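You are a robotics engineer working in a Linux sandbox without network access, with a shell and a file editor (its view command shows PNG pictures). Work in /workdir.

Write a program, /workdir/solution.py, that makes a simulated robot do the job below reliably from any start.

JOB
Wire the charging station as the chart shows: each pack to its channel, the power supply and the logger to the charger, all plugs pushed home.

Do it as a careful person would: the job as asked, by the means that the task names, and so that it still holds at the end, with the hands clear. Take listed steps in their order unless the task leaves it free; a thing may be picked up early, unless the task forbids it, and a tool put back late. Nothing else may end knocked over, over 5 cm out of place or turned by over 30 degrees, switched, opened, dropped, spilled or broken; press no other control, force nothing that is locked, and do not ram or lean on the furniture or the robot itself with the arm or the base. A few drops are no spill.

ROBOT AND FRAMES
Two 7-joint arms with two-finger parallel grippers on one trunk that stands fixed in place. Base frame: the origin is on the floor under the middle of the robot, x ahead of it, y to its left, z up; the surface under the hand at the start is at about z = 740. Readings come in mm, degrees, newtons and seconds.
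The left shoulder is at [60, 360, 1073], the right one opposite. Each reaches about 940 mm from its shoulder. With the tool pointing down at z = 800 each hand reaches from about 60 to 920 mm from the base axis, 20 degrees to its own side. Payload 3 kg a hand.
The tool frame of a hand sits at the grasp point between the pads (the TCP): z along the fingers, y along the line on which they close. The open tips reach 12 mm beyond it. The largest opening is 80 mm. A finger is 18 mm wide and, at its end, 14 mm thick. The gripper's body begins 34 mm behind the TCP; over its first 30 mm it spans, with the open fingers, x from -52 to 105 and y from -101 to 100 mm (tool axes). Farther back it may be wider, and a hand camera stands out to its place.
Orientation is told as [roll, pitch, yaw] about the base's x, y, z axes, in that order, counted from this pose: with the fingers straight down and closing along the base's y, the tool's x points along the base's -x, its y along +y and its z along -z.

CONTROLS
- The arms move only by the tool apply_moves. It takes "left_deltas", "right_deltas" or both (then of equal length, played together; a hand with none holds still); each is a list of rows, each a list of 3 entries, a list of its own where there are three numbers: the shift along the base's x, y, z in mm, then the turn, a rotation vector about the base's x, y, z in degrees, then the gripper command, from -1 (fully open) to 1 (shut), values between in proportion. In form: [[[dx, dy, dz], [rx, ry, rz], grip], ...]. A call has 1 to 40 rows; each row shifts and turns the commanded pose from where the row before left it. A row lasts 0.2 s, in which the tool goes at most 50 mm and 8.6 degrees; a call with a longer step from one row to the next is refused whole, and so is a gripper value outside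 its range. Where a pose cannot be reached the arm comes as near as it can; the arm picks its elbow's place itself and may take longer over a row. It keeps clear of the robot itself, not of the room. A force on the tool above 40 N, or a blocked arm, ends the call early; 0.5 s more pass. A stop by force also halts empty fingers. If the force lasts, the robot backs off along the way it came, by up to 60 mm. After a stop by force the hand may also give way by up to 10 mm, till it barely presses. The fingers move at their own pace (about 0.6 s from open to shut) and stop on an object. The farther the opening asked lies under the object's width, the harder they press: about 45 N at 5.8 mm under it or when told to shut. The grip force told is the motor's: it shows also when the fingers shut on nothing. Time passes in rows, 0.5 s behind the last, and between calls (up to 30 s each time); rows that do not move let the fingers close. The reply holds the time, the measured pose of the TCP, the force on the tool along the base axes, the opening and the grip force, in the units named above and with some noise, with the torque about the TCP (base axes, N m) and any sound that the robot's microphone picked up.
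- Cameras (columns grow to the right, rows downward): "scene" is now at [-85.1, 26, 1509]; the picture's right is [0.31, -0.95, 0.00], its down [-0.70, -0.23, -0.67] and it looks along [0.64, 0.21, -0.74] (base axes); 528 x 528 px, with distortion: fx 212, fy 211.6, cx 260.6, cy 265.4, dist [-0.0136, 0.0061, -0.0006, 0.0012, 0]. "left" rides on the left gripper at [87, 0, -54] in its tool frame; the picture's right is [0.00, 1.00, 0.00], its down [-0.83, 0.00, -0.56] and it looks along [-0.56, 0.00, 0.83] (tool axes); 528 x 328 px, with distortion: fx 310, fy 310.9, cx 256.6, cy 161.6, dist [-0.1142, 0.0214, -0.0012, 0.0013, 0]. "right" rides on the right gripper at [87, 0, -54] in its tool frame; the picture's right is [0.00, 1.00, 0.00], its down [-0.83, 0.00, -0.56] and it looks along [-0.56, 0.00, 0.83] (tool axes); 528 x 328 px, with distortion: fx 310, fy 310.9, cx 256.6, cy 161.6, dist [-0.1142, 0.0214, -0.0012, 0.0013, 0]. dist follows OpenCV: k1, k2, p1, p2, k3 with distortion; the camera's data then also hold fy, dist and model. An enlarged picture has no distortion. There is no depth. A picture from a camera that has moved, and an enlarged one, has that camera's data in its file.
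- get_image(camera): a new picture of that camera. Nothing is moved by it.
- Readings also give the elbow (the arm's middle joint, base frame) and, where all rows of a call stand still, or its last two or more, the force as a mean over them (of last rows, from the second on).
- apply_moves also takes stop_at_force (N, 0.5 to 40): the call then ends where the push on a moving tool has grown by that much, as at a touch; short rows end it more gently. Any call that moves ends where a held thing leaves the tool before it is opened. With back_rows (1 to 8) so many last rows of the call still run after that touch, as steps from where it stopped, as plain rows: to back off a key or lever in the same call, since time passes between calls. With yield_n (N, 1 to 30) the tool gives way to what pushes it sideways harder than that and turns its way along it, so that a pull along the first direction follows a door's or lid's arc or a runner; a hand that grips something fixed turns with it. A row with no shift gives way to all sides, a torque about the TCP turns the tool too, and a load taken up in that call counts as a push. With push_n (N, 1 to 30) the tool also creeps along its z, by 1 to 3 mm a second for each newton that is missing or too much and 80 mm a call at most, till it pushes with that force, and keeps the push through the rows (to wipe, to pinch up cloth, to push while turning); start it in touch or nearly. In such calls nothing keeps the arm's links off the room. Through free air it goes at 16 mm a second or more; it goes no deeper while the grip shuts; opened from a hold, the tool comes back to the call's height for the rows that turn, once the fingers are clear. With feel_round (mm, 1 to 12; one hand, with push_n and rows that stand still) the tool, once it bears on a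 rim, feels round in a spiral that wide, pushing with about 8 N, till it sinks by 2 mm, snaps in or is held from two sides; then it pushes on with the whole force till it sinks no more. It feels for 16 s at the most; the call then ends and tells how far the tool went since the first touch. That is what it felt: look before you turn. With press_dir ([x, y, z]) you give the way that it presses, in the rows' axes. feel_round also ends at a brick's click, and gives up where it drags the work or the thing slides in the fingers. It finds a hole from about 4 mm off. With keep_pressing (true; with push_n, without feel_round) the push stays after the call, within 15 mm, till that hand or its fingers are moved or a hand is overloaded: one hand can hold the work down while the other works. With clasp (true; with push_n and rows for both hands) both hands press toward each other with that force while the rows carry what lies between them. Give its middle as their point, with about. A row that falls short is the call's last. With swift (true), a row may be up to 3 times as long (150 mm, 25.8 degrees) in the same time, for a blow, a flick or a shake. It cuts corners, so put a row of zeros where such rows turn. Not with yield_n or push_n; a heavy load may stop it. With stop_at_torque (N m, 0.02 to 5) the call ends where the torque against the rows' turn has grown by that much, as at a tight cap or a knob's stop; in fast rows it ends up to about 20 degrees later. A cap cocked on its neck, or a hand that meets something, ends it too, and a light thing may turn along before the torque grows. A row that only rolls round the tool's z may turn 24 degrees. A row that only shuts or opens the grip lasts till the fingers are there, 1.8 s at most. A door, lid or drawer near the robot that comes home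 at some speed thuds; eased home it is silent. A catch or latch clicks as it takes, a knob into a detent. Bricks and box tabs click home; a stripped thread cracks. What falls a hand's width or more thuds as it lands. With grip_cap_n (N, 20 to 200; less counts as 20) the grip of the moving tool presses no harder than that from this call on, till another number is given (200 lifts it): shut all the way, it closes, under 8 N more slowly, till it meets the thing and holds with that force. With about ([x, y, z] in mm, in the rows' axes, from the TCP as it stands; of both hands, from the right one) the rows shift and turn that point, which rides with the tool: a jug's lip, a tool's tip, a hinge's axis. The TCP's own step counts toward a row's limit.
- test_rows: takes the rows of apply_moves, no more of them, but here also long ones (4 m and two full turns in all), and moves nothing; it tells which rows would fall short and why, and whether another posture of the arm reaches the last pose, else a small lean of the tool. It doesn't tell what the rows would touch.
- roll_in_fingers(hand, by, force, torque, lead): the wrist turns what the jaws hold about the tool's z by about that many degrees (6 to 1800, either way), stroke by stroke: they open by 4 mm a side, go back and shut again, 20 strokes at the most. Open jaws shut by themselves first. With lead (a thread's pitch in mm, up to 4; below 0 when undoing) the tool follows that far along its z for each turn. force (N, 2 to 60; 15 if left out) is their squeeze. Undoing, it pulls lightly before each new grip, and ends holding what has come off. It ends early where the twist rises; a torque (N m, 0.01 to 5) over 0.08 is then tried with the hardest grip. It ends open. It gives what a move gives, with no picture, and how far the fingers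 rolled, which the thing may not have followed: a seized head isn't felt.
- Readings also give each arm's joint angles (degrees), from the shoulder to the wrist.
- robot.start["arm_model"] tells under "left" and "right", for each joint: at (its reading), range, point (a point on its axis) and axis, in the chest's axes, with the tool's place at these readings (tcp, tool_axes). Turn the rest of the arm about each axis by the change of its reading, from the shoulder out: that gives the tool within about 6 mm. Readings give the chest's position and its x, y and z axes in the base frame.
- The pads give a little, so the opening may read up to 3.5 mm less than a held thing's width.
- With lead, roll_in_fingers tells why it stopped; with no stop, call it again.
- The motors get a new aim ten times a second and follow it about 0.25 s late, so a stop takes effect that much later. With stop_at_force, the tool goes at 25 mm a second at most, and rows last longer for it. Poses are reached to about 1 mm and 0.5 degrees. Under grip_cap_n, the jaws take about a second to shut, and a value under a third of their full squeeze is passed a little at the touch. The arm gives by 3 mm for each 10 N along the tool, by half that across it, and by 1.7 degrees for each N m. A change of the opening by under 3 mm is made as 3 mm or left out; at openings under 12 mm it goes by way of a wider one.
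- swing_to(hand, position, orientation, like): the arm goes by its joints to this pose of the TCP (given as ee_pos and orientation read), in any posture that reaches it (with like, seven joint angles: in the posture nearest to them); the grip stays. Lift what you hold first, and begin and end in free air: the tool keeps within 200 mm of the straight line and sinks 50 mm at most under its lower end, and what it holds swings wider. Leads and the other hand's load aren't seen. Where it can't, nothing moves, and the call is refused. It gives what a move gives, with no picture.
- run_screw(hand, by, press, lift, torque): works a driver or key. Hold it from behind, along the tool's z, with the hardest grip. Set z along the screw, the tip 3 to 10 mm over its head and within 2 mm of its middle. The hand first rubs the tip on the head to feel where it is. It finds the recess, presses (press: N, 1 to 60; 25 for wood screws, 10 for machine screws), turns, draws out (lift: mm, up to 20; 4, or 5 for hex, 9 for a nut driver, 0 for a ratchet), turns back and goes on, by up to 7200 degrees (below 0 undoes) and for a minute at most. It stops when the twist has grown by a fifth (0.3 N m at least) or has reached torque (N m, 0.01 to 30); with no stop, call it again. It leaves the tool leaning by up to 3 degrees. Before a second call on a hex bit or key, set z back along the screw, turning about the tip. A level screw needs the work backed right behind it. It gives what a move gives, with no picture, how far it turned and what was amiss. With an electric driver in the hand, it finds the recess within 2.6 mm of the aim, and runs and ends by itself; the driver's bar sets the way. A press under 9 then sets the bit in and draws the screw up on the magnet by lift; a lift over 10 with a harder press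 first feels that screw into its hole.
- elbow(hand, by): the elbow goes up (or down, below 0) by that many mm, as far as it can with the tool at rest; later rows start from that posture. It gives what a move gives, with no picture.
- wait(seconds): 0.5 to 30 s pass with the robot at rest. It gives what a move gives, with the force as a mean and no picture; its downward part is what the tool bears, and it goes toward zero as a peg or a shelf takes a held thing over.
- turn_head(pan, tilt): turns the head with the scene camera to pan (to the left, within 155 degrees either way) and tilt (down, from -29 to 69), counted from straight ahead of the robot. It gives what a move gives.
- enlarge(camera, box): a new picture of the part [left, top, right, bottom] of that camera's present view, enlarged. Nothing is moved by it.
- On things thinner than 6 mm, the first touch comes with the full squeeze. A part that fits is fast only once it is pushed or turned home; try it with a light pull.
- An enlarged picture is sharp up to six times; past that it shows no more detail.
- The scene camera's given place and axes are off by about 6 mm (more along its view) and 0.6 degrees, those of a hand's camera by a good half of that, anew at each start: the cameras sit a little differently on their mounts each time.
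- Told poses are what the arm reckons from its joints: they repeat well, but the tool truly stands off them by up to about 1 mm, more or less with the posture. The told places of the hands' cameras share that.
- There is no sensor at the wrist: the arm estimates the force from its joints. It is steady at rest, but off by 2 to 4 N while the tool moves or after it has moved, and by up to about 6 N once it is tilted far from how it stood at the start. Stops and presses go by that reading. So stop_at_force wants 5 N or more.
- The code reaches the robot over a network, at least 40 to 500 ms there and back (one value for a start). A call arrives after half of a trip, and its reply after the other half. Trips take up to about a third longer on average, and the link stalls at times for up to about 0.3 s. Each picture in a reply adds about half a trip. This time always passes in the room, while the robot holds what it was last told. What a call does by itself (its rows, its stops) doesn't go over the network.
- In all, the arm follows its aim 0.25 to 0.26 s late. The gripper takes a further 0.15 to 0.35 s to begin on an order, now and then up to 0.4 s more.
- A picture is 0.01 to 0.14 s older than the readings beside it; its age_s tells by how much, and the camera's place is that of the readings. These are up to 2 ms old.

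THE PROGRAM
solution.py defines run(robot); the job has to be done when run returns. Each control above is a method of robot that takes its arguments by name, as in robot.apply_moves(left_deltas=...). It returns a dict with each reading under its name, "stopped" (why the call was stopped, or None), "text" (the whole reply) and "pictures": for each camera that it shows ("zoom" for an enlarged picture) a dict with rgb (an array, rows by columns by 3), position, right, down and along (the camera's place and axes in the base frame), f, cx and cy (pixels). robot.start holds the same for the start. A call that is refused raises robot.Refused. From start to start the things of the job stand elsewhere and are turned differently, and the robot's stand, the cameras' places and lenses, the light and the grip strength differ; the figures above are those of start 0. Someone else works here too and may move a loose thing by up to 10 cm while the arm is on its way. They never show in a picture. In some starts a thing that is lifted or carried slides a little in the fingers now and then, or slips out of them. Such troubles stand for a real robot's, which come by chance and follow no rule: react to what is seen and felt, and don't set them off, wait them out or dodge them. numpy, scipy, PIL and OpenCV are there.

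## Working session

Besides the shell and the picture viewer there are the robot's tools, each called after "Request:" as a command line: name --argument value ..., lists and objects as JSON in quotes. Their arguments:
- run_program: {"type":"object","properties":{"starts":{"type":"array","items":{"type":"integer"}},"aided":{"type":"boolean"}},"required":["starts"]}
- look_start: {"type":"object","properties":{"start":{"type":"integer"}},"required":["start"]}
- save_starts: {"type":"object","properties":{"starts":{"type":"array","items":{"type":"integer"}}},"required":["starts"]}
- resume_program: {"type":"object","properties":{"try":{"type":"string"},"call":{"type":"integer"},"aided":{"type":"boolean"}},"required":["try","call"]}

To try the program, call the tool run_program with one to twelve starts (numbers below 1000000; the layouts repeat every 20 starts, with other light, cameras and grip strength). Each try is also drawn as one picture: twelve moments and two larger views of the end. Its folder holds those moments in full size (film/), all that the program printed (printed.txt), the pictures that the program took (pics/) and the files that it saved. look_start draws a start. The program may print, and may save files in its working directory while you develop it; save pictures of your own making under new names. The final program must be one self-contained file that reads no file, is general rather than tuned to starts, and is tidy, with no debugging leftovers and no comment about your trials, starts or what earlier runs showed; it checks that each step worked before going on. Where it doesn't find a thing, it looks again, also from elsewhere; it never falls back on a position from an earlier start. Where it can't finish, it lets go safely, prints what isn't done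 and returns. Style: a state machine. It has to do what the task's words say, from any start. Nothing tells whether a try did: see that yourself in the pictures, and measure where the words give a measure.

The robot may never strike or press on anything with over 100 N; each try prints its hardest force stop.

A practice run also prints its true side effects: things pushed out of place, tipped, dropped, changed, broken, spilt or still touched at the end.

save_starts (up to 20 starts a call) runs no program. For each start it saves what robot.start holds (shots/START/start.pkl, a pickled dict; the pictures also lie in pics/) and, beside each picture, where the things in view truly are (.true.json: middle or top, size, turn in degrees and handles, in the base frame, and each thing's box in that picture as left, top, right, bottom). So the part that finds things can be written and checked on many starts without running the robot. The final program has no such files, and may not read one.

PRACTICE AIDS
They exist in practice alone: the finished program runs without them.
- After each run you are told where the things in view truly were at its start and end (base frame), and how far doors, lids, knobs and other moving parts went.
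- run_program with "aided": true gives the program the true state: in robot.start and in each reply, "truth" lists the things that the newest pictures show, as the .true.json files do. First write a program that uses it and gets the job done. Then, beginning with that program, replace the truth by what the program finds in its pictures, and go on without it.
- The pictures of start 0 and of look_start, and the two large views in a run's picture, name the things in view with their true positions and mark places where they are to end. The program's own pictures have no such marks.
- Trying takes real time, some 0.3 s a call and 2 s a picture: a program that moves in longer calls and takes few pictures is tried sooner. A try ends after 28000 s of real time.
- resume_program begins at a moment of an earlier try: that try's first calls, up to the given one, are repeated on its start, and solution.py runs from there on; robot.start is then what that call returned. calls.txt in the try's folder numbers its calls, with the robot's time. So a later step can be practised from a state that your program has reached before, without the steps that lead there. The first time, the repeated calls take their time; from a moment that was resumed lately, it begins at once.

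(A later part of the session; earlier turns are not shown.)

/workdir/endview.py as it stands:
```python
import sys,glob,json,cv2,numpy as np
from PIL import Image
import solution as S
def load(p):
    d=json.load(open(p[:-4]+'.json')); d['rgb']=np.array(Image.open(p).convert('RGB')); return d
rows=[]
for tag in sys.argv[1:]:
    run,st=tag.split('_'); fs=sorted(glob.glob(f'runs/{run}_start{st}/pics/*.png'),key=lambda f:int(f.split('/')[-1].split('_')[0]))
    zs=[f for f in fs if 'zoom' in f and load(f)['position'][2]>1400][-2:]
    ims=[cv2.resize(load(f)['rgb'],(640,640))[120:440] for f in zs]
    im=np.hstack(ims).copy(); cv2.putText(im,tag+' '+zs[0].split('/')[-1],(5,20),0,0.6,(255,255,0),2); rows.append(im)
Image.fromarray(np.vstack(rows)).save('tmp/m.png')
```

View /workdir/tmp/m1.png

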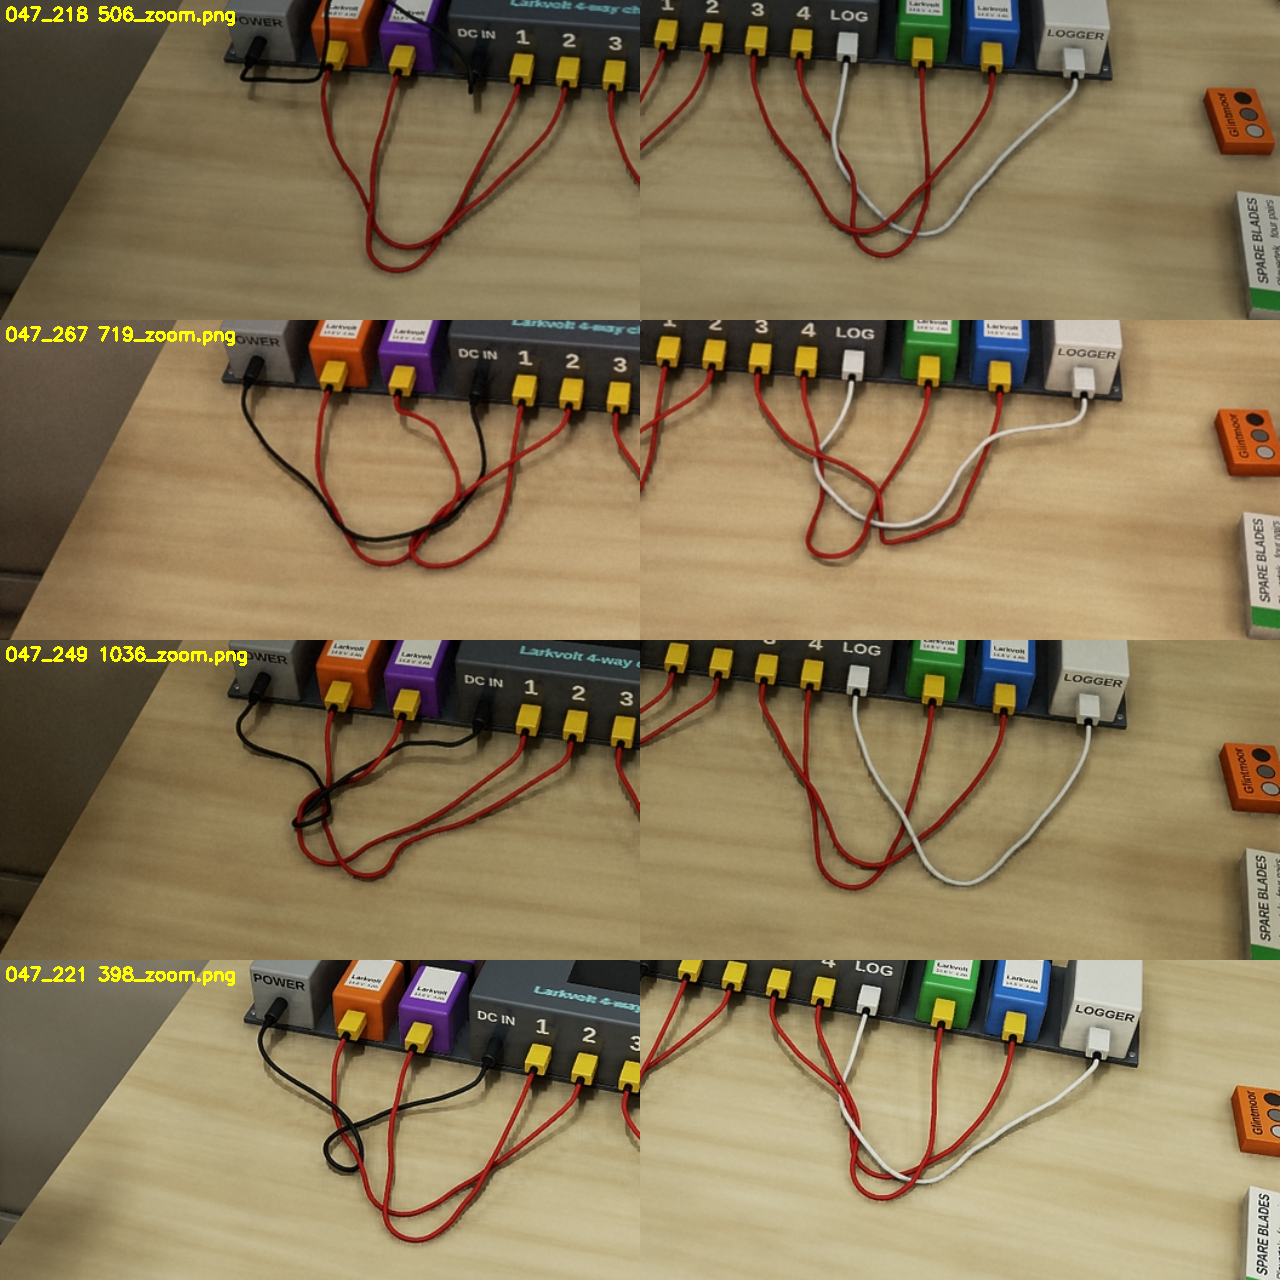

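View /workdir/tmp/m3.png

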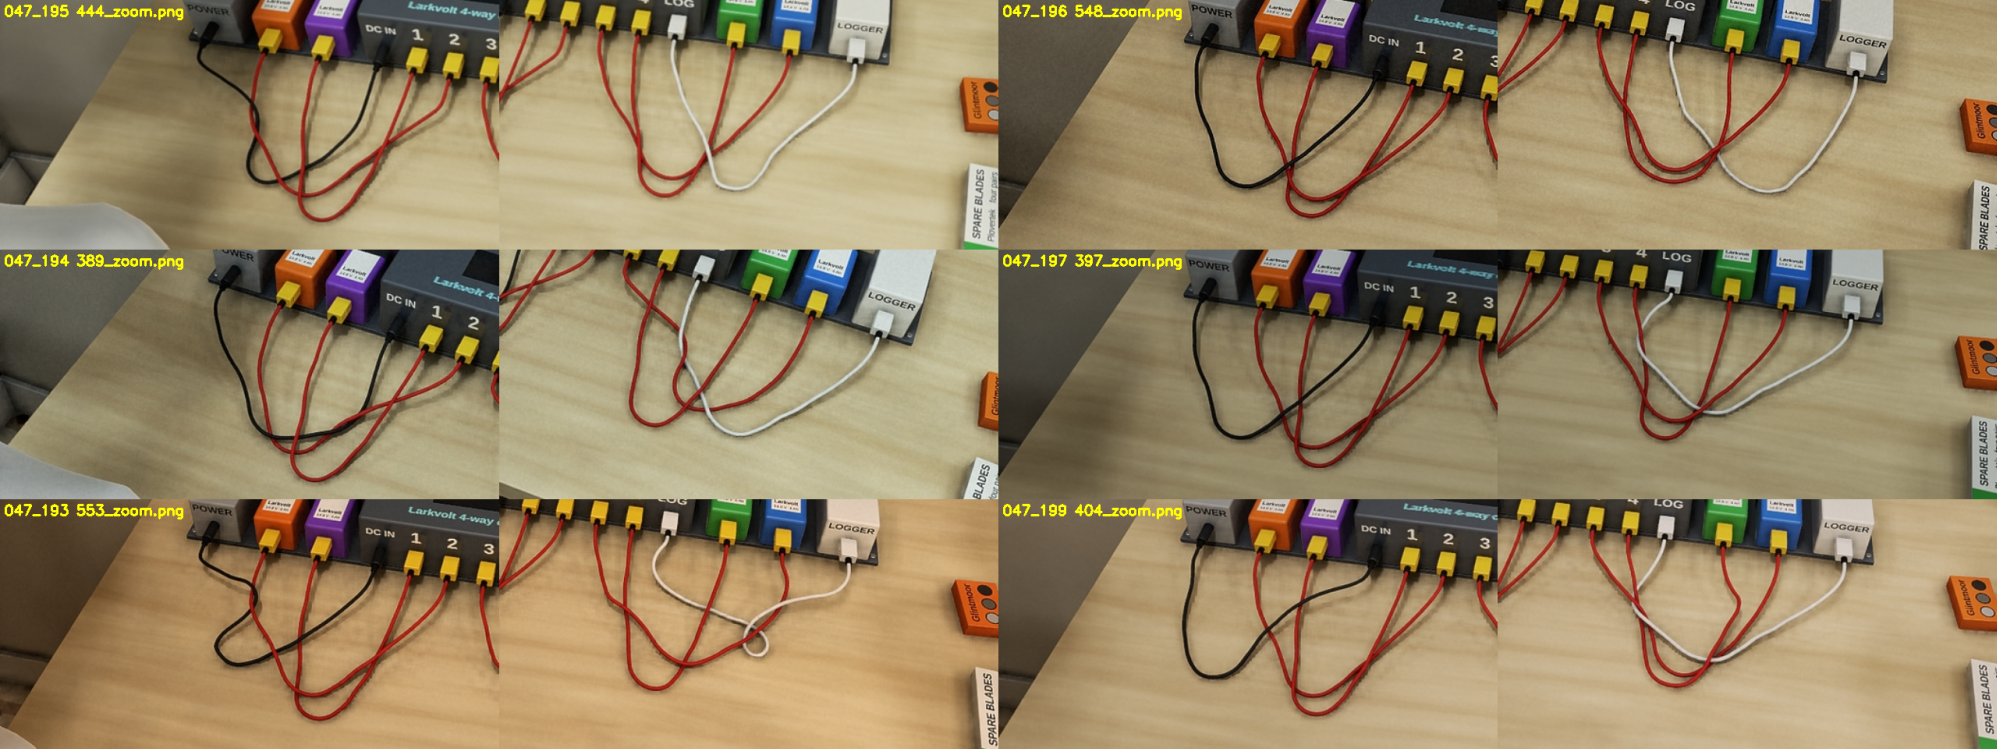

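Request:
run_program --starts '[180,182,183,184,185,186,188,190,191,192]'

```text
start 180: the program ran to its end; ended at 986 s after 480 calls; force stops 0; side effects: none; picture: runs/048_start180/film.png
truly, at the start (base frame, mm): black power lead middle [603.0, 141.0, 743.0]; black power plug middle [709.0, 198.0, 746.0], turned -67.0 degrees; black power plug middle [728.0, 154.0, 746.0], turned -67.0 degrees; red charging lead middle [580.0, 466.0, 743.0]; yellow charging plug middle [687.0, 526.0, 746.0], turned -72.0 degrees; yellow charging plug middle [702.0, 480.0, 746.0], turned -72.0 degrees; red charging lead middle [608.0, 318.0, 743.0]; yellow charging plug middle [690.0, 409.0, 746.0], turned -53.0 degrees; yellow charging plug middle [719.0, 371.0, 746.0], turned -53.0 degrees; red charging lead middle [532.0, 33.0, 743.0]; yellow charging plug middle [655.0, 35.0, 746.0], turned -99.0 degrees; yellow charging plug middle [646.0, -12.0, 746.0], turned -98.0 degrees; red charging lead middle [600.0, -62.0, 743.0]; yellow charging plug middle [719.0, -33.0, 746.0], turned -88.0 degrees; yellow charging plug middle [721.0, -81.0, 746.0], turned -88.0 degrees; white data lead middle [569.0, 64.0, 744.0]
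truly, at the end (base frame, mm): black power lead middle [631.0, 375.0, 756.0]; black power plug middle [742.0, 470.0, 772.0], turned -90.0 degrees; black power plug middle [742.0, 275.0, 772.0], turned -90.0 degrees; red charging lead middle [631.0, 299.0, 759.0]; yellow charging plug middle [741.0, 400.0, 772.0], turned -90.0 degrees; yellow charging plug middle [741.0, 195.0, 772.0], turned -90.0 degrees; red charging lead middle [623.0, 288.0, 755.0]; yellow charging plug middle [741.0, 235.0, 772.0], turned -90.0 degrees; red charging lead middle [626.0, 74.0, 757.0]; yellow charging plug middle [741.0, 115.0, 772.0], turned -90.0 degrees; yellow charging plug middle [741.0, 10.0, 772.0], turned -90.0 degrees; red charging lead middle [636.0, 33.0, 759.0]; yellow charging plug middle [741.0, 155.0, 772.0], turned -90.0 degrees; yellow charging plug middle [741.0, -50.0, 772.0], turned -90.0 degrees; white data lead middle [635.0, -9.0, 758.0]; white data plug middle [741.0, 75.0, 772.0], turned -90.0 degrees
truly, parts that move: teal mailer left front ear turns from 90 (shut) to 0 (open) degrees: -0 at the start, -0 to -0 on the way, -0 at the end; teal mailer front wall turns from 90 (shut) to 0 (open) degrees: 0 at the start, 0 to 0 on the way, 0 at the end; teal mailer left outer wall turns from 90 (shut) to 0 (open) degrees: -0 at the start, -0 to -0 on the way, -0 at the end; teal mailer left inner wall turns from 90 (shut) to 0 (open) degrees: 0 at the start, 0 to 0 on the way, 0 at the end; teal mailer left wall top turns from 90 (shut) to 0 (open) degrees: 0 at the start, 0 to 0 on the way, 0 at the end
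The chart gives channels 1 to 4 to: purple, orange, blue, green
TAKE: something is in the way of the white plug
All twelve plugs are home.

start 182: the program ran to its end; ended at 941 s after 430 calls; force stops 0; side effects: none; picture: runs/048_start182/film.png
truly, at the start (base frame, mm): black power lead middle [470.0, 127.0, 743.0]; black power plug middle [573.0, 195.0, 746.0], turned -68.0 degrees; black power plug middle [591.0, 150.0, 746.0], turned -68.0 degrees; red charging lead middle [483.0, 373.0, 743.0]; yellow charging plug middle [604.0, 396.0, 746.0], turned -91.0 degrees; yellow charging plug middle [603.0, 348.0, 746.0], turned -91.0 degrees; red charging lead middle [521.0, 249.0, 743.0]; yellow charging plug middle [631.0, 306.0, 746.0], turned -74.0 degrees; yellow charging plug middle [644.0, 260.0, 746.0], turned -74.0 degrees; red charging lead middle [452.0, -8.0, 745.0]; yellow charging plug middle [578.0, -4.0, 746.0], turned -98.0 degrees; yellow charging plug middle [565.0, -51.0, 746.0], turned -95.0 degrees; red charging lead middle [508.0, -152.0, 743.0]; yellow charging plug middle [630.0, -133.0, 746.0], turned -92.0 degrees; yellow charging plug middle [628.0, -181.0, 746.0], turned -92.0 degrees; white data lead middle [531.0, -16.0, 743.0]
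truly, at the end (base frame, mm): black power lead middle [580.0, 322.0, 757.0]; black power plug middle [692.0, 225.0, 772.0], turned -90.0 degrees; red charging lead middle [582.0, 247.0, 758.0]; yellow charging plug middle [691.0, 350.0, 772.0], turned -90.0 degrees; yellow charging plug middle [691.0, 145.0, 772.0], turned -90.0 degrees; red charging lead middle [574.0, 241.0, 754.0]; yellow charging plug middle [691.0, 290.0, 772.0], turned -90.0 degrees; yellow charging plug middle [691.0, 185.0, 772.0], turned -90.0 degrees; red charging lead middle [583.0, -9.0, 756.0]; yellow charging plug middle [691.0, 105.0, 772.0], turned -90.0 degrees; yellow charging plug middle [691.0, -100.0, 772.0], turned -90.0 degrees; red charging lead middle [573.0, 15.0, 757.0]; yellow charging plug middle [691.0, 65.0, 772.0], turned -90.0 degrees; yellow charging plug middle [691.0, -40.0, 772.0], turned -90.0 degrees; white data lead middle [588.0, -55.0, 756.0]; white data plug middle [691.0, 25.0, 772.0], turned -90.0 degrees
The chart gives channels 1 to 4 to: purple, orange, blue, green
All twelve plugs are home.

start 183: the program ran to its end; ended at 1219 s after 570 calls; force stops 1, the hardest at 40 N; side effects: none; picture: runs/048_start183/film.png
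truly, at the start (base frame, mm): black power lead middle [589.0, 189.0, 743.0]; black power plug middle [701.0, 244.0, 746.0], turned -80.0 degrees; black power plug middle [709.0, 197.0, 746.0], turned -80.0 degrees; red charging lead middle [527.0, 465.0, 743.0]; yellow charging plug middle [649.0, 448.0, 746.0], turned -109.0 degrees; yellow charging plug middle [633.0, 403.0, 746.0], turned -109.0 degrees; red charging lead middle [502.0, 262.0, 743.0]; yellow charging plug middle [624.0, 280.0, 746.0], turned -93.0 degrees; yellow charging plug middle [621.0, 232.0, 746.0], turned -93.0 degrees; red charging lead middle [489.0, -50.0, 743.0]; yellow charging plug middle [604.0, -8.0, 746.0], turned -81.0 degrees; yellow charging plug middle [611.0, -55.0, 746.0], turned -81.0 degrees; red charging lead middle [587.0, -102.0, 743.0]; yellow charging plug middle [713.0, -107.0, 746.0], turned -119.0 degrees; yellow charging plug middle [689.0, -149.0, 746.0], turned -119.0 degrees; white data lead middle [520.0, 73.0, 743.0]
truly, at the end (base frame, mm): black power lead middle [640.0, 303.0, 759.0]; black power plug middle [742.0, 225.0, 772.0], turned -90.0 degrees; red charging lead middle [623.0, 239.0, 756.0]; yellow charging plug middle [741.0, 290.0, 772.0], turned -90.0 degrees; yellow charging plug middle [741.0, 185.0, 772.0], turned -90.0 degrees; red charging lead middle [634.0, 261.0, 756.0]; yellow charging plug middle [741.0, 350.0, 772.0], turned -90.0 degrees; yellow charging plug middle [741.0, 145.0, 772.0], turned -90.0 degrees; red charging lead middle [626.0, -4.0, 755.0]; yellow charging plug middle [741.0, 65.0, 772.0], turned -90.0 degrees; yellow charging plug middle [741.0, -40.0, 772.0], turned -90.0 degrees; red charging lead middle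 [636.0, -11.0, 758.0]; yellow charging plug middle [741.0, 105.0, 772.0], turned -90.0 degrees; yellow charging plug middle [741.0, -100.0, 772.0], turned -90.0 degrees; white data lead middle [635.0, -53.0, 757.0]; white data plug middle [741.0, 25.0, 772.0], turned -90.0 degrees
The chart gives channels 1 to 4 to: purple, orange, blue, green
GAUGE: stopped in row 6 (right hand): the held thing left the tool; the commanded pose is now the measured one
TAKE: something is in the way of the black plug
APPROACH: the cord of the black plug is not where it was
TAKE: something is in the way of the yellow plug
TAKE: the fingers did not get a clean hold of the yellow lead
APPROACH: the cord of the black plug is not where it was
TAKE: something is in the way of the black plug
APPROACH: the cord of the black plug is not where it was
TAKE: something is in the way of the black plug
TAKE: something is in the way of the black plug
All twelve plugs are home.

start 184: the program ran to its end; ended at 638 s after 331 calls; force stops 0; side effects: none; picture: runs/048_start184/film.png
truly, at the start (base frame, mm): black power lead middle [481.0, 204.0, 743.0]; black power plug middle [597.0, 165.0, 746.0], turned -114.0 degrees; black power plug middle [575.0, 122.0, 746.0], turned -117.0 degrees; red charging lead middle [507.0, 438.0, 743.0]; yellow charging plug middle [630.0, 443.0, 746.0], turned -99.0 degrees; yellow charging plug middle [623.0, 396.0, 746.0], turned -99.0 degrees; red charging lead middle [548.0, 221.0, 744.0]; yellow charging plug middle [651.0, 288.0, 746.0], turned -69.0 degrees; yellow charging plug middle [668.0, 243.0, 746.0], turned -67.0 degrees; red charging lead middle [548.0, -15.0, 743.0]; yellow charging plug middle [670.0, -15.0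, 746.0], turned -101.0 degrees; yellow charging plug middle [661.0, -62.0, 746.0], turned -101.0 degrees; red charging lead middle [445.0, -175.0, 743.0]; yellow charging plug middle [552.0, -115.0, 746.0], turned -72.0 degrees; yellow charging plug middle [567.0, -161.0, 746.0], turned -72.0 degrees; white data lead middle [517.0, 117.0, 743.0]
truly, at the end (base frame, mm): black power lead middle [587.0, 306.0, 755.0]; black power plug middle [692.0, 420.0, 772.0], turned -90.0 degrees; black power plug middle [692.0, 225.0, 772.0], turned -89.0 degrees; red charging lead middle [576.0, 256.0, 755.0]; yellow charging plug middle [691.0, 290.0, 772.0], turned -90.0 degrees; yellow charging plug middle [691.0, 185.0, 772.0], turned -90.0 degrees; red charging lead middle [589.0, 257.0, 756.0]; yellow charging plug middle [691.0, 350.0, 772.0], turned -90.0 degrees; yellow charging plug middle [691.0, 145.0, 772.0], turned -90.0 degrees; red charging lead middle [586.0, -12.0, 756.0]; yellow charging plug middle [691.0, 105.0, 772.0], turned -90.0 degrees; yellow charging plug middle [691.0, -100.0, 772.0], turned -90.0 degrees; red charging lead middle [573.0, 15.0, 758.0]; yellow charging plug middle [691.0, 65.0, 772.0], turned -90.0 degrees; yellow charging plug middle [691.0, -40.0, 772.0], turned -90.0 degrees; white data lead middle [584.0, -56.0, 756.0]
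The chart gives channels 1 to 4 to: purple, orange, blue, green
All twelve plugs are home.

start 185: the program ran to its end; ended at 941 s after 448 calls; force stops 0; side effects: none; picture: runs/048_start185/film.png
truly, at the start (base frame, mm): black power lead middle [366.0, 95.0, 743.0]; black power plug middle [486.0, 126.0, 746.0], turned -89.0 degrees; black power plug middle [487.0, 81.0, 746.0], turned -88.0 degrees; red charging lead middle [364.0, 317.0, 743.0]; yellow charging plug middle [458.0, 397.0, 746.0], turned -61.0 degrees; yellow charging plug middle [481.0, 355.0, 746.0], turned -61.0 degrees; red charging lead middle [458.0, 200.0, 743.0]; yellow charging plug middle [560.0, 268.0, 746.0], turned -67.0 degrees; yellow charging plug middle [578.0, 223.0, 746.0], turned -67.0 degrees; red charging lead middle [358.0, -22.0, 743.0]; yellow charging plug middle [481.0, -25.0, 746.0], turned -102.0 degrees; yellow charging plug middle [471.0, -72.0, 746.0], turned -102.0 degrees; red charging lead middle [455.0, -119.0, 743.0]; yellow charging plug middle [577.0, -133.0, 746.0], turned -107.0 degrees; yellow charging plug middle [562.0, -178.0, 746.0], turned -107.0 degrees; white data lead middle [449.0, 75.0, 743.0]
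truly, at the end (base frame, mm): black power lead middle [480.0, 321.0, 757.0]; red charging lead middle [482.0, 247.0, 758.0]; yellow charging plug middle [591.0, 350.0, 772.0], turned -90.0 degrees; yellow charging plug middle [591.0, 145.0, 772.0], turned -90.0 degrees; red charging lead middle [474.0, 241.0, 754.0]; yellow charging plug middle [591.0, 290.0, 772.0], turned -90.0 degrees; yellow charging plug middle [591.0, 185.0, 772.0], turned -90.0 degrees; red charging lead middle [475.0, 2.0, 756.0]; yellow charging plug middle [591.0, 65.0, 772.0], turned -90.0 degrees; yellow charging plug middle [591.0, -40.0, 772.0], turned -90.0 degrees; red charging lead middle [482.0, 1.0, 758.0]; yellow charging plug middle [591.0, 105.0, 772.0], turned -90.0 degrees; yellow charging plug middle [591.0, -100.0, 772.0], turned -90.0 degrees; white data lead middle [487.0, -52.0, 756.0]; white data plug middle [592.0, 25.0, 772.0], turned -90.0 degrees; white data plug middle [591.0, -170.0, 772.0], turned -90.0 degrees
The chart gives channels 1 to 4 to: purple, orange, blue, green
All twelve plugs are home.

start 186: the program ran to its end; ended at 1008 s after 504 calls; force stops 0; side effects: none; picture: runs/048_start186/film.png
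truly, at the start (base frame, mm): black power lead middle [504.0, 250.0, 749.0]; black power plug middle [620.0, 282.0, 746.0], turned -87.0 degrees; black power plug middle [622.0, 232.0, 746.0], turned -88.0 degrees; red charging lead middle [435.0, 344.0, 744.0]; yellow charging plug middle [531.0, 420.0, 746.0], turned -62.0 degrees; yellow charging plug middle [554.0, 377.0, 746.0], turned -65.0 degrees; red charging lead middle [439.0, 274.0, 743.0]; yellow charging plug middle [560.0, 281.0, 746.0], turned -97.0 degrees; yellow charging plug middle [558.0, 235.0, 746.0], turned -97.0 degrees; red charging lead middle [514.0, -69.0, 744.0]; yellow charging plug middle [612.0, 4.0, 746.0], turned -68.0 degrees; yellow charging plug middle [630.0, -40.0, 746.0], turned -68.0 degrees; red charging lead middle [414.0, -32.0, 743.0]; yellow charging plug middle [536.0, -41.0, 746.0], turned -106.0 degrees; yellow charging plug middle [524.0, -87.0, 746.0], turned -106.0 degrees; white data lead middle [439.0, 130.0, 743.0]
truly, at the end (base frame, mm): black power lead middle [540.0, 302.0, 762.0]; black power plug middle [642.0, 420.0, 772.0], turned -90.0 degrees; black power plug middle [642.0, 225.0, 772.0], turned -90.0 degrees; red charging lead middle [532.0, 247.0, 756.0]; yellow charging plug middle [641.0, 350.0, 772.0], turned -90.0 degrees; yellow charging plug middle [641.0, 145.0, 772.0], turned -90.0 degrees; red charging lead middle [525.0, 251.0, 755.0]; yellow charging plug middle [641.0, 290.0, 772.0], turned -90.0 degrees; yellow charging plug middle [641.0, 185.0, 772.0], turned -90.0 degrees; red charging lead middle [527.0, -10.0, 757.0]; yellow charging plug middle [641.0, 65.0, 772.0], turned -90.0 degrees; yellow charging plug middle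 [641.0, -40.0, 772.0], turned -90.0 degrees; red charging lead middle [537.0, -10.0, 756.0]; yellow charging plug middle [641.0, 105.0, 772.0], turned -90.0 degrees; yellow charging plug middle [641.0, -100.0, 772.0], turned -90.0 degrees; white data lead middle [538.0, -49.0, 758.0]
The chart gives channels 1 to 4 to: purple, orange, blue, green
INSERT: the black plug slipped out
All twelve plugs are home.

start 188: the program ran to its end; ended at 737 s after 359 calls; force stops 0; side effects: none; picture: runs/048_start188/film.png
truly, at the start (base frame, mm): black power lead middle [422.0, 186.0, 743.0]; black power plug middle [540.0, 223.0, 746.0], turned -84.0 degrees; black power plug middle [545.0, 175.0, 746.0], turned -84.0 degrees; red charging lead middle [344.0, 403.0, 743.0]; yellow charging plug middle [465.0, 425.0, 746.0], turned -91.0 degrees; yellow charging plug middle [464.0, 377.0, 746.0], turned -91.0 degrees; red charging lead middle [379.0, 322.0, 743.0]; yellow charging plug middle [501.0, 333.0, 746.0], turned -96.0 degrees; yellow charging plug middle [496.0, 285.0, 746.0], turned -96.0 degrees; red charging lead middle [422.0, -81.0, 743.0]; yellow charging plug middle [522.0, -16.0, 746.0], turned -73.0 degrees; yellow charging plug middle [546.0, -59.0, 746.0], turned -69.0 degrees; red charging lead middle [401.0, -142.0, 744.0]; yellow charging plug middle [519.0, -131.0, 746.0], turned -96.0 degrees; yellow charging plug middle [522.0, -159.0, 746.0], turned -88.0 degrees; white data lead middle [354.0, 121.0, 743.0]
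truly, at the end (base frame, mm): black power lead middle [485.0, 302.0, 755.0]; black power plug middle [592.0, 420.0, 772.0], turned -90.0 degrees; black power plug middle [592.0, 225.0, 772.0], turned -90.0 degrees; red charging lead middle [473.0, 235.0, 758.0]; yellow charging plug middle [591.0, 290.0, 772.0], turned -90.0 degrees; yellow charging plug middle [591.0, 185.0, 772.0], turned -90.0 degrees; red charging lead middle [485.0, 260.0, 756.0]; yellow charging plug middle [591.0, 350.0, 772.0], turned -90.0 degrees; yellow charging plug middle [591.0, 145.0, 772.0], turned -90.0 degrees; red charging lead middle [482.0, 2.0, 755.0]; yellow charging plug middle [591.0, 105.0, 772.0], turned -90.0 degrees; yellow charging plug middle [591.0, -100.0, 772.0], turned -90.0 degrees; red charging lead middle [473.0, 15.0, 756.0]; yellow charging plug middle [591.0, 65.0, 772.0], turned -90.0 degrees; yellow charging plug middle [591.0, -40.0, 772.0], turned -90.0 degrees; white data lead middle [480.0, -73.0, 758.0]
The chart gives channels 1 to 4 to: purple, orange, blue, green
All twelve plugs are home.

start 190: the program ran to its end; ended at 754 s after 373 calls; force stops 0; side effects: none; picture: runs/048_start190/film.png
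truly, at the start (base frame, mm): black power lead middle [490.0, 165.0, 744.0]; black power plug middle [619.0, 167.0, 746.0], turned -99.0 degrees; black power plug middle [599.0, 115.0, 746.0], turned -101.0 degrees; red charging lead middle [484.0, 337.0, 743.0]; yellow charging plug middle [586.0, 405.0, 746.0], turned -67.0 degrees; yellow charging plug middle [605.0, 361.0, 746.0], turned -67.0 degrees; red charging lead middle [554.0, 328.0, 746.0]; yellow charging plug middle [665.0, 371.0, 746.0], turned -79.0 degrees; yellow charging plug middle [674.0, 323.0, 746.0], turned -79.0 degrees; red charging lead middle [444.0, 39.0, 743.0]; yellow charging plug middle [564.0, 62.0, 746.0], turned -90.0 degrees; yellow charging plug middle [564.0, 14.0, 746.0], turned -90.0 degrees; red charging lead middle [555.0, -49.0, 743.0]; yellow charging plug middle [670.0, -6.0, 746.0], turned -80.0 degrees; yellow charging plug middle [678.0, -53.0, 746.0], turned -80.0 degrees; white data lead middle [567.0, 186.0, 743.0]
truly, at the end (base frame, mm): black power lead middle [580.0, 324.0, 758.0]; black power plug middle [692.0, 225.0, 772.0], turned -90.0 degrees; red charging lead middle [582.0, 249.0, 757.0]; yellow charging plug middle [691.0, 350.0, 772.0], turned -90.0 degrees; yellow charging plug middle [691.0, 145.0, 772.0], turned -90.0 degrees; red charging lead middle [577.0, 243.0, 758.0]; yellow charging plug middle [691.0, 290.0, 772.0], turned -90.0 degrees; yellow charging plug middle [691.0, 185.0, 772.0], turned -90.0 degrees; red charging lead middle [582.0, 3.0, 756.0]; yellow charging plug middle [691.0, 105.0, 772.0], turned -90.0 degrees; yellow charging plug middle [691.0, -100.0, 772.0], turned -90.0 degrees; red charging lead middle [574.0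, 5.0, 755.0]; yellow charging plug middle [691.0, 65.0, 772.0], turned -90.0 degrees; yellow charging plug middle [691.0, -40.0, 772.0], turned -90.0 degrees; white data lead middle [581.0, -67.0, 757.0]; white data plug middle [691.0, 25.0, 772.0], turned -90.0 degrees
The chart gives channels 1 to 4 to: purple, orange, blue, green
All twelve plugs are home.

start 191: the program ran to its end; ended at 940 s after 437 calls; force stops 0; side effects: none; picture: runs/048_start191/film.png
truly, at the start (base frame, mm): black power lead middle [528.0, 183.0, 743.0]; black power plug middle [651.0, 172.0, 746.0], turned -106.0 degrees; black power plug middle [637.0, 126.0, 746.0], turned -106.0 degrees; red charging lead middle [506.0, 436.0, 743.0]; yellow charging plug middle [629.0, 429.0, 746.0], turned -105.0 degrees; yellow charging plug middle [616.0, 382.0, 746.0], turned -105.0 degrees; red charging lead middle [592.0, 267.0, 743.0]; yellow charging plug middle [702.0, 321.0, 746.0], turned -75.0 degrees; yellow charging plug middle [715.0, 275.0, 746.0], turned -75.0 degrees; red charging lead middle [504.0, 53.0, 743.0]; yellow charging plug middle [622.0, 19.0, 746.0], turned -117.0 degrees; yellow charging plug middle [599.0, -24.0, 746.0], turned -118.0 degrees; red charging lead middle [542.0, -102.0, 743.0]; yellow charging plug middle [656.0, -148.0, 746.0], turned -123.0 degrees; yellow charging plug middle [629.0, -188.0, 746.0], turned -123.0 degrees; white data lead middle [608.0, 83.0, 743.0]
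truly, at the end (base frame, mm): black power lead middle [631.0, 320.0, 756.0]; black power plug middle [742.0, 420.0, 772.0], turned -90.0 degrees; black power plug middle [742.0, 225.0, 772.0], turned -90.0 degrees; red charging lead middle [632.0, 248.0, 758.0]; yellow charging plug middle [741.0, 350.0, 772.0], turned -90.0 degrees; yellow charging plug middle [741.0, 145.0, 772.0], turned -90.0 degrees; red charging lead middle [624.0, 236.0, 754.0]; yellow charging plug middle [741.0, 290.0, 772.0], turned -90.0 degrees; yellow charging plug middle [741.0, 185.0, 772.0], turned -90.0 degrees; red charging lead middle [624.0, 10.0, 754.0]; yellow charging plug middle [741.0, 65.0, 772.0], turned -90.0 degrees; yellow charging plug middle [741.0, -40.0, 772.0], turned -90.0 degrees; red charging lead middle [635.0, -8.0, 759.0]; yellow charging plug middle [741.0, 105.0, 772.0], turned -90.0 degrees; yellow charging plug middle [741.0, -100.0, 772.0], turned -90.0 degrees; white data lead middle [635.0, -53.0, 757.0]
The chart gives channels 1 to 4 to: purple, orange, blue, green
All twelve plugs are home.

start 192: the program ran to its end; ended at 792 s after 364 calls; force stops 0; side effects: none; picture: runs/048_start192/film.png
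truly, at the start (base frame, mm): black power lead middle [608.0, 252.0, 743.0]; black power plug middle [731.0, 244.0, 746.0], turned -104.0 degrees; black power plug middle [719.0, 198.0, 746.0], turned -104.0 degrees; red charging lead middle [546.0, 472.0, 743.0]; yellow charging plug middle [662.0, 511.0, 746.0], turned -82.0 degrees; yellow charging plug middle [668.0, 464.0, 746.0], turned -82.0 degrees; red charging lead middle [489.0, 315.0, 743.0]; yellow charging plug middle [607.0, 348.0, 746.0], turned -86.0 degrees; yellow charging plug middle [611.0, 300.0, 746.0], turned -87.0 degrees; red charging lead middle [548.0, -66.0, 743.0]; yellow charging plug middle [640.0, 17.0, 746.0], turned -59.0 degrees; yellow charging plug middle [665.0, -26.0, 746.0], turned -60.0 degrees; red charging lead middle [599.0, 16.0, 743.0]; yellow charging plug middle [716.0, 53.0, 746.0], turned -84.0 degrees; yellow charging plug middle [722.0, 5.0, 746.0], turned -84.0 degrees; white data lead middle [504.0, 152.0, 743.0]
truly, at the end (base frame, mm): black power lead middle [638.0, 362.0, 755.0]; black power plug middle [742.0, 275.0, 772.0], turned -90.0 degrees; red charging lead middle [623.0, 286.0, 756.0]; yellow charging plug middle [741.0, 340.0, 772.0], turned -90.0 degrees; yellow charging plug middle [741.0, 235.0, 772.0], turned -90.0 degrees; red charging lead middle [634.0, 310.0, 756.0]; yellow charging plug middle [741.0, 195.0, 772.0], turned -90.0 degrees; red charging lead middle [632.0, 54.0, 757.0]; yellow charging plug middle [741.0, 155.0, 772.0], turned -90.0 degrees; yellow charging plug middle [741.0, -50.0, 772.0], turned -90.0 degrees; red charging lead middle [624.0, 58.0, 753.0]; yellow charging plug middle [741.0, 115.0, 772.0], turned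 -90.0 degrees; yellow charging plug middle [741.0, 10.0, 772.0], turned -90.0 degrees; white data lead middle [630.0, -23.0, 756.0]; white data plug middle [741.0, 75.0, 771.0], turned -90.0 degrees; white data plug middle [741.0, -120.0, 772.0], turned -90.0 degrees
truly, parts that move: teal mailer left front ear turns from 90 (shut) to 0 (open) degrees: -0 at the start, -0 to -0 on the way, -0 at the end; teal mailer left outer wall turns from 90 (shut) to 0 (open) degrees: -0 at the start, -0 to -0 on the way, -0 at the end
The chart gives channels 1 to 4 to: purple, orange, blue, green
All twelve plugs are home.
```

```bash
cd /workdir && cmp solution.py runs/048_start180/solution.py && cmp solution.py runs/047_start218/solution.py && echo same && grep -n "open(\|pickle\|truth\|_EXTRA" solution.py; cat runs/04[78]_*/printed.txt | sed 's/stopped in row [0-9]* ([a-z]* hand)//' | sort | uniq -c | sort -rn; python3 endview.py 048_180 048_182 048_183 048_184 048_185 && cp tmp/m.png tmp/m1.png && python3 endview.py 048_186 048_188 048_190 048_191 048_192 && python3 - <<'E'
import cv2,numpy as np
a,b=[cv2.imread(f'/workdir/tmp/{n}.png') for n in ('m1','m')]
cv2.imwrite('/workdir/tmp/m3.png',cv2.resize(np.hstack([a,b]),None,fx=.78,fy=.78,interpolation=cv2.INTER_AREA))
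E
```

```text
same
     20 The chart gives channels 1 to 4 to: purple, orange, blue, green
     20 All twelve plugs are home.
     12 APPROACH: the cord of the black plug is not where it was
      5 TAKE: something is in the way of the yellow plug
      4 TAKE: something is in the way of the black plug
      3 TAKE: the fingers did not get a clean hold of the yellow lead
      3 PINCH: the fingers did not get a clean hold of the black lead
      2 PINCH: something is in the way of the black plug
      2 GAUGE: : the held thing left the tool; the commanded pose is now the measured one
      1 TAKE: something is in the way of the white plug
      1 PRESS: a black plug has come out
      1 PINCH: the fingers did not get a clean hold of the yellow lead
      1 LAY_DOWN: the yellow plug slipped out
      1 INSERT: the black plug slipped out
      1 APPROACH: the cord of the yellow plug is not where it was
```

View /workdir/tmp/m3.png

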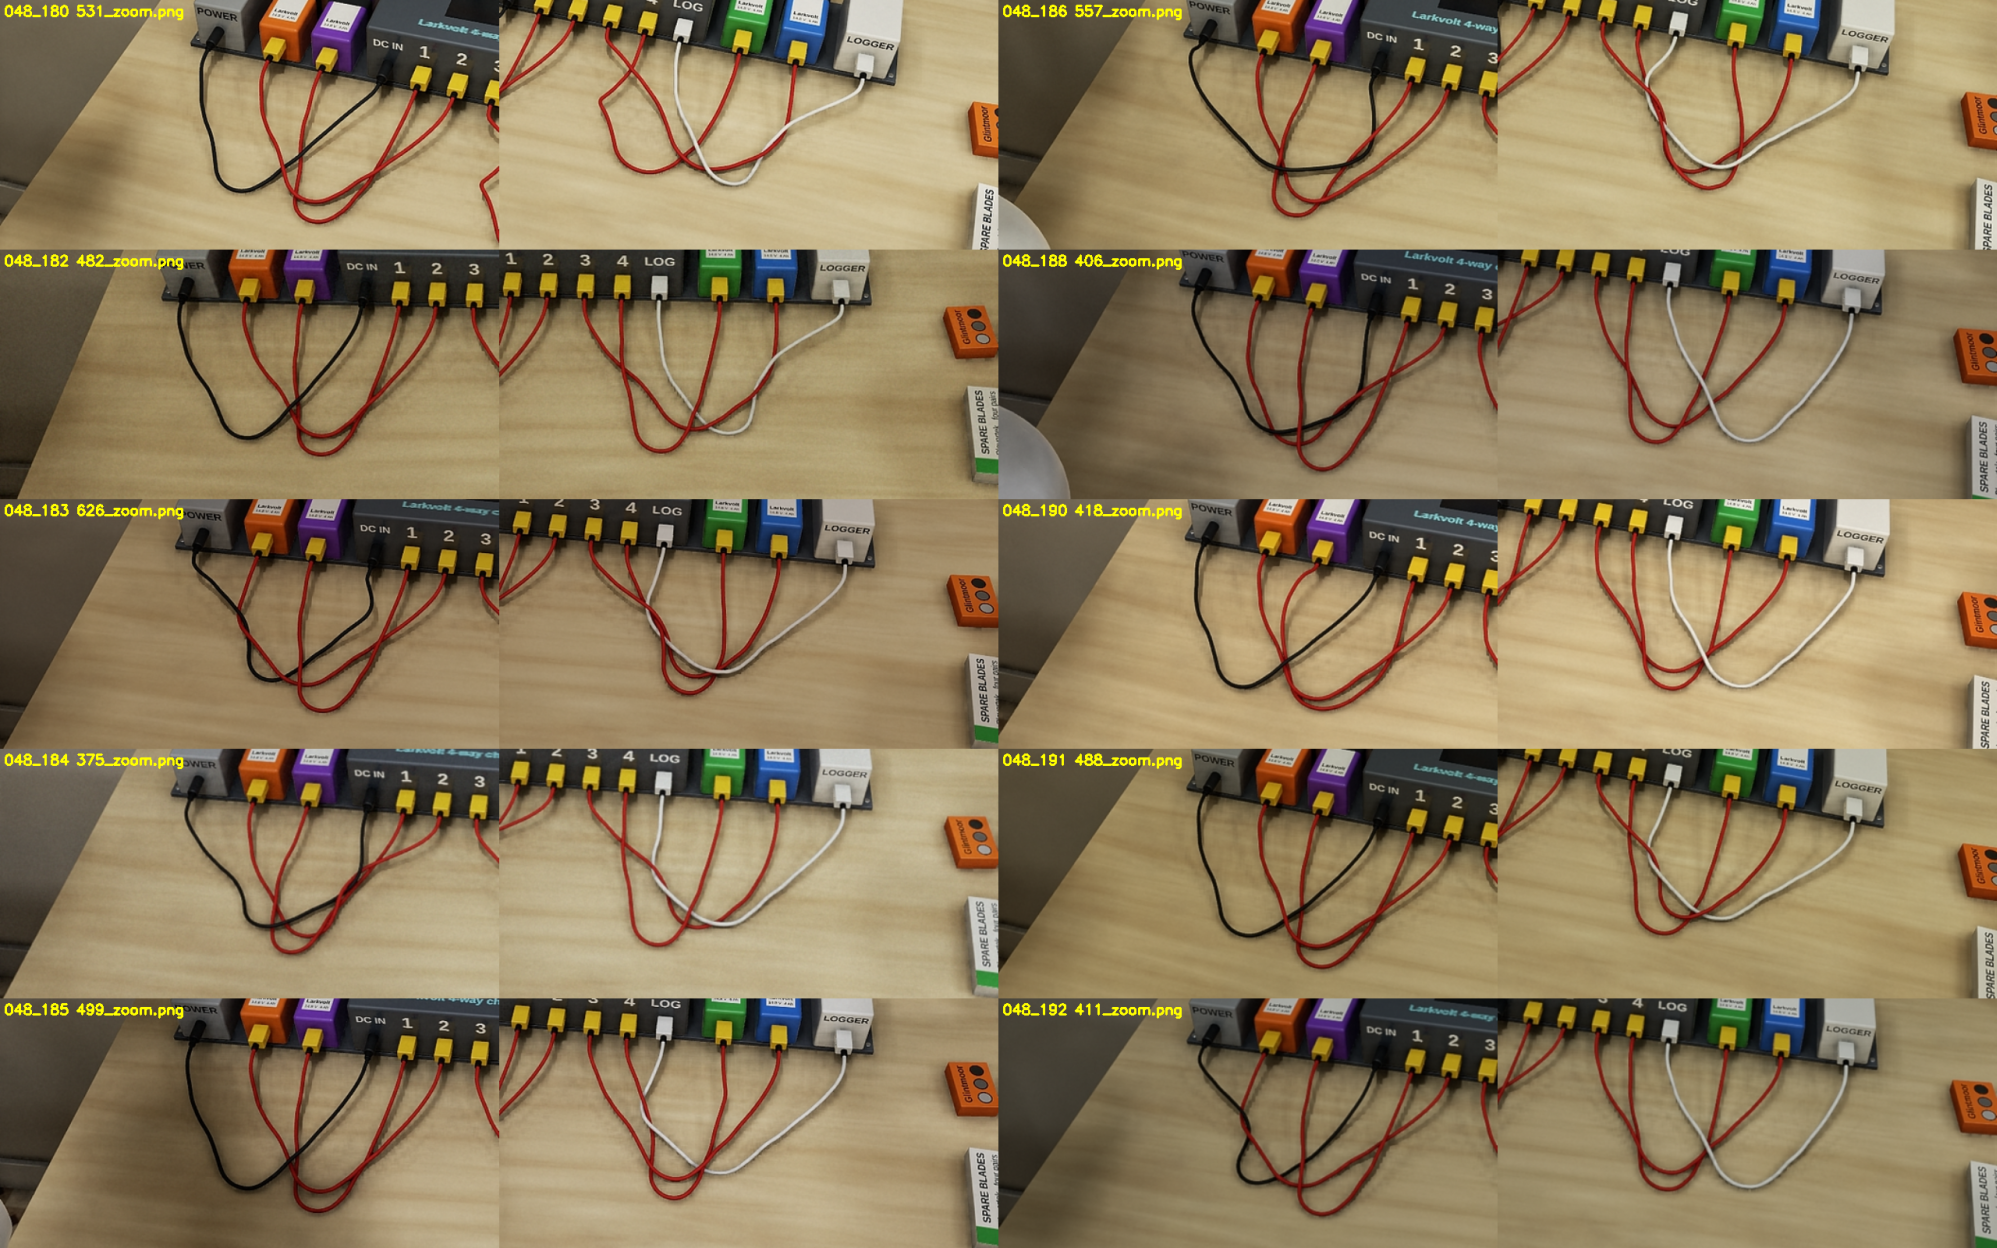

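```bash
cd /workdir && cmp solution.py old/sol_047_final.py && echo identical && wc -l solution.py && python3 -m py_compile solution.py && echo compiles
```

```text
identical
2146 solution.py
compiles
```

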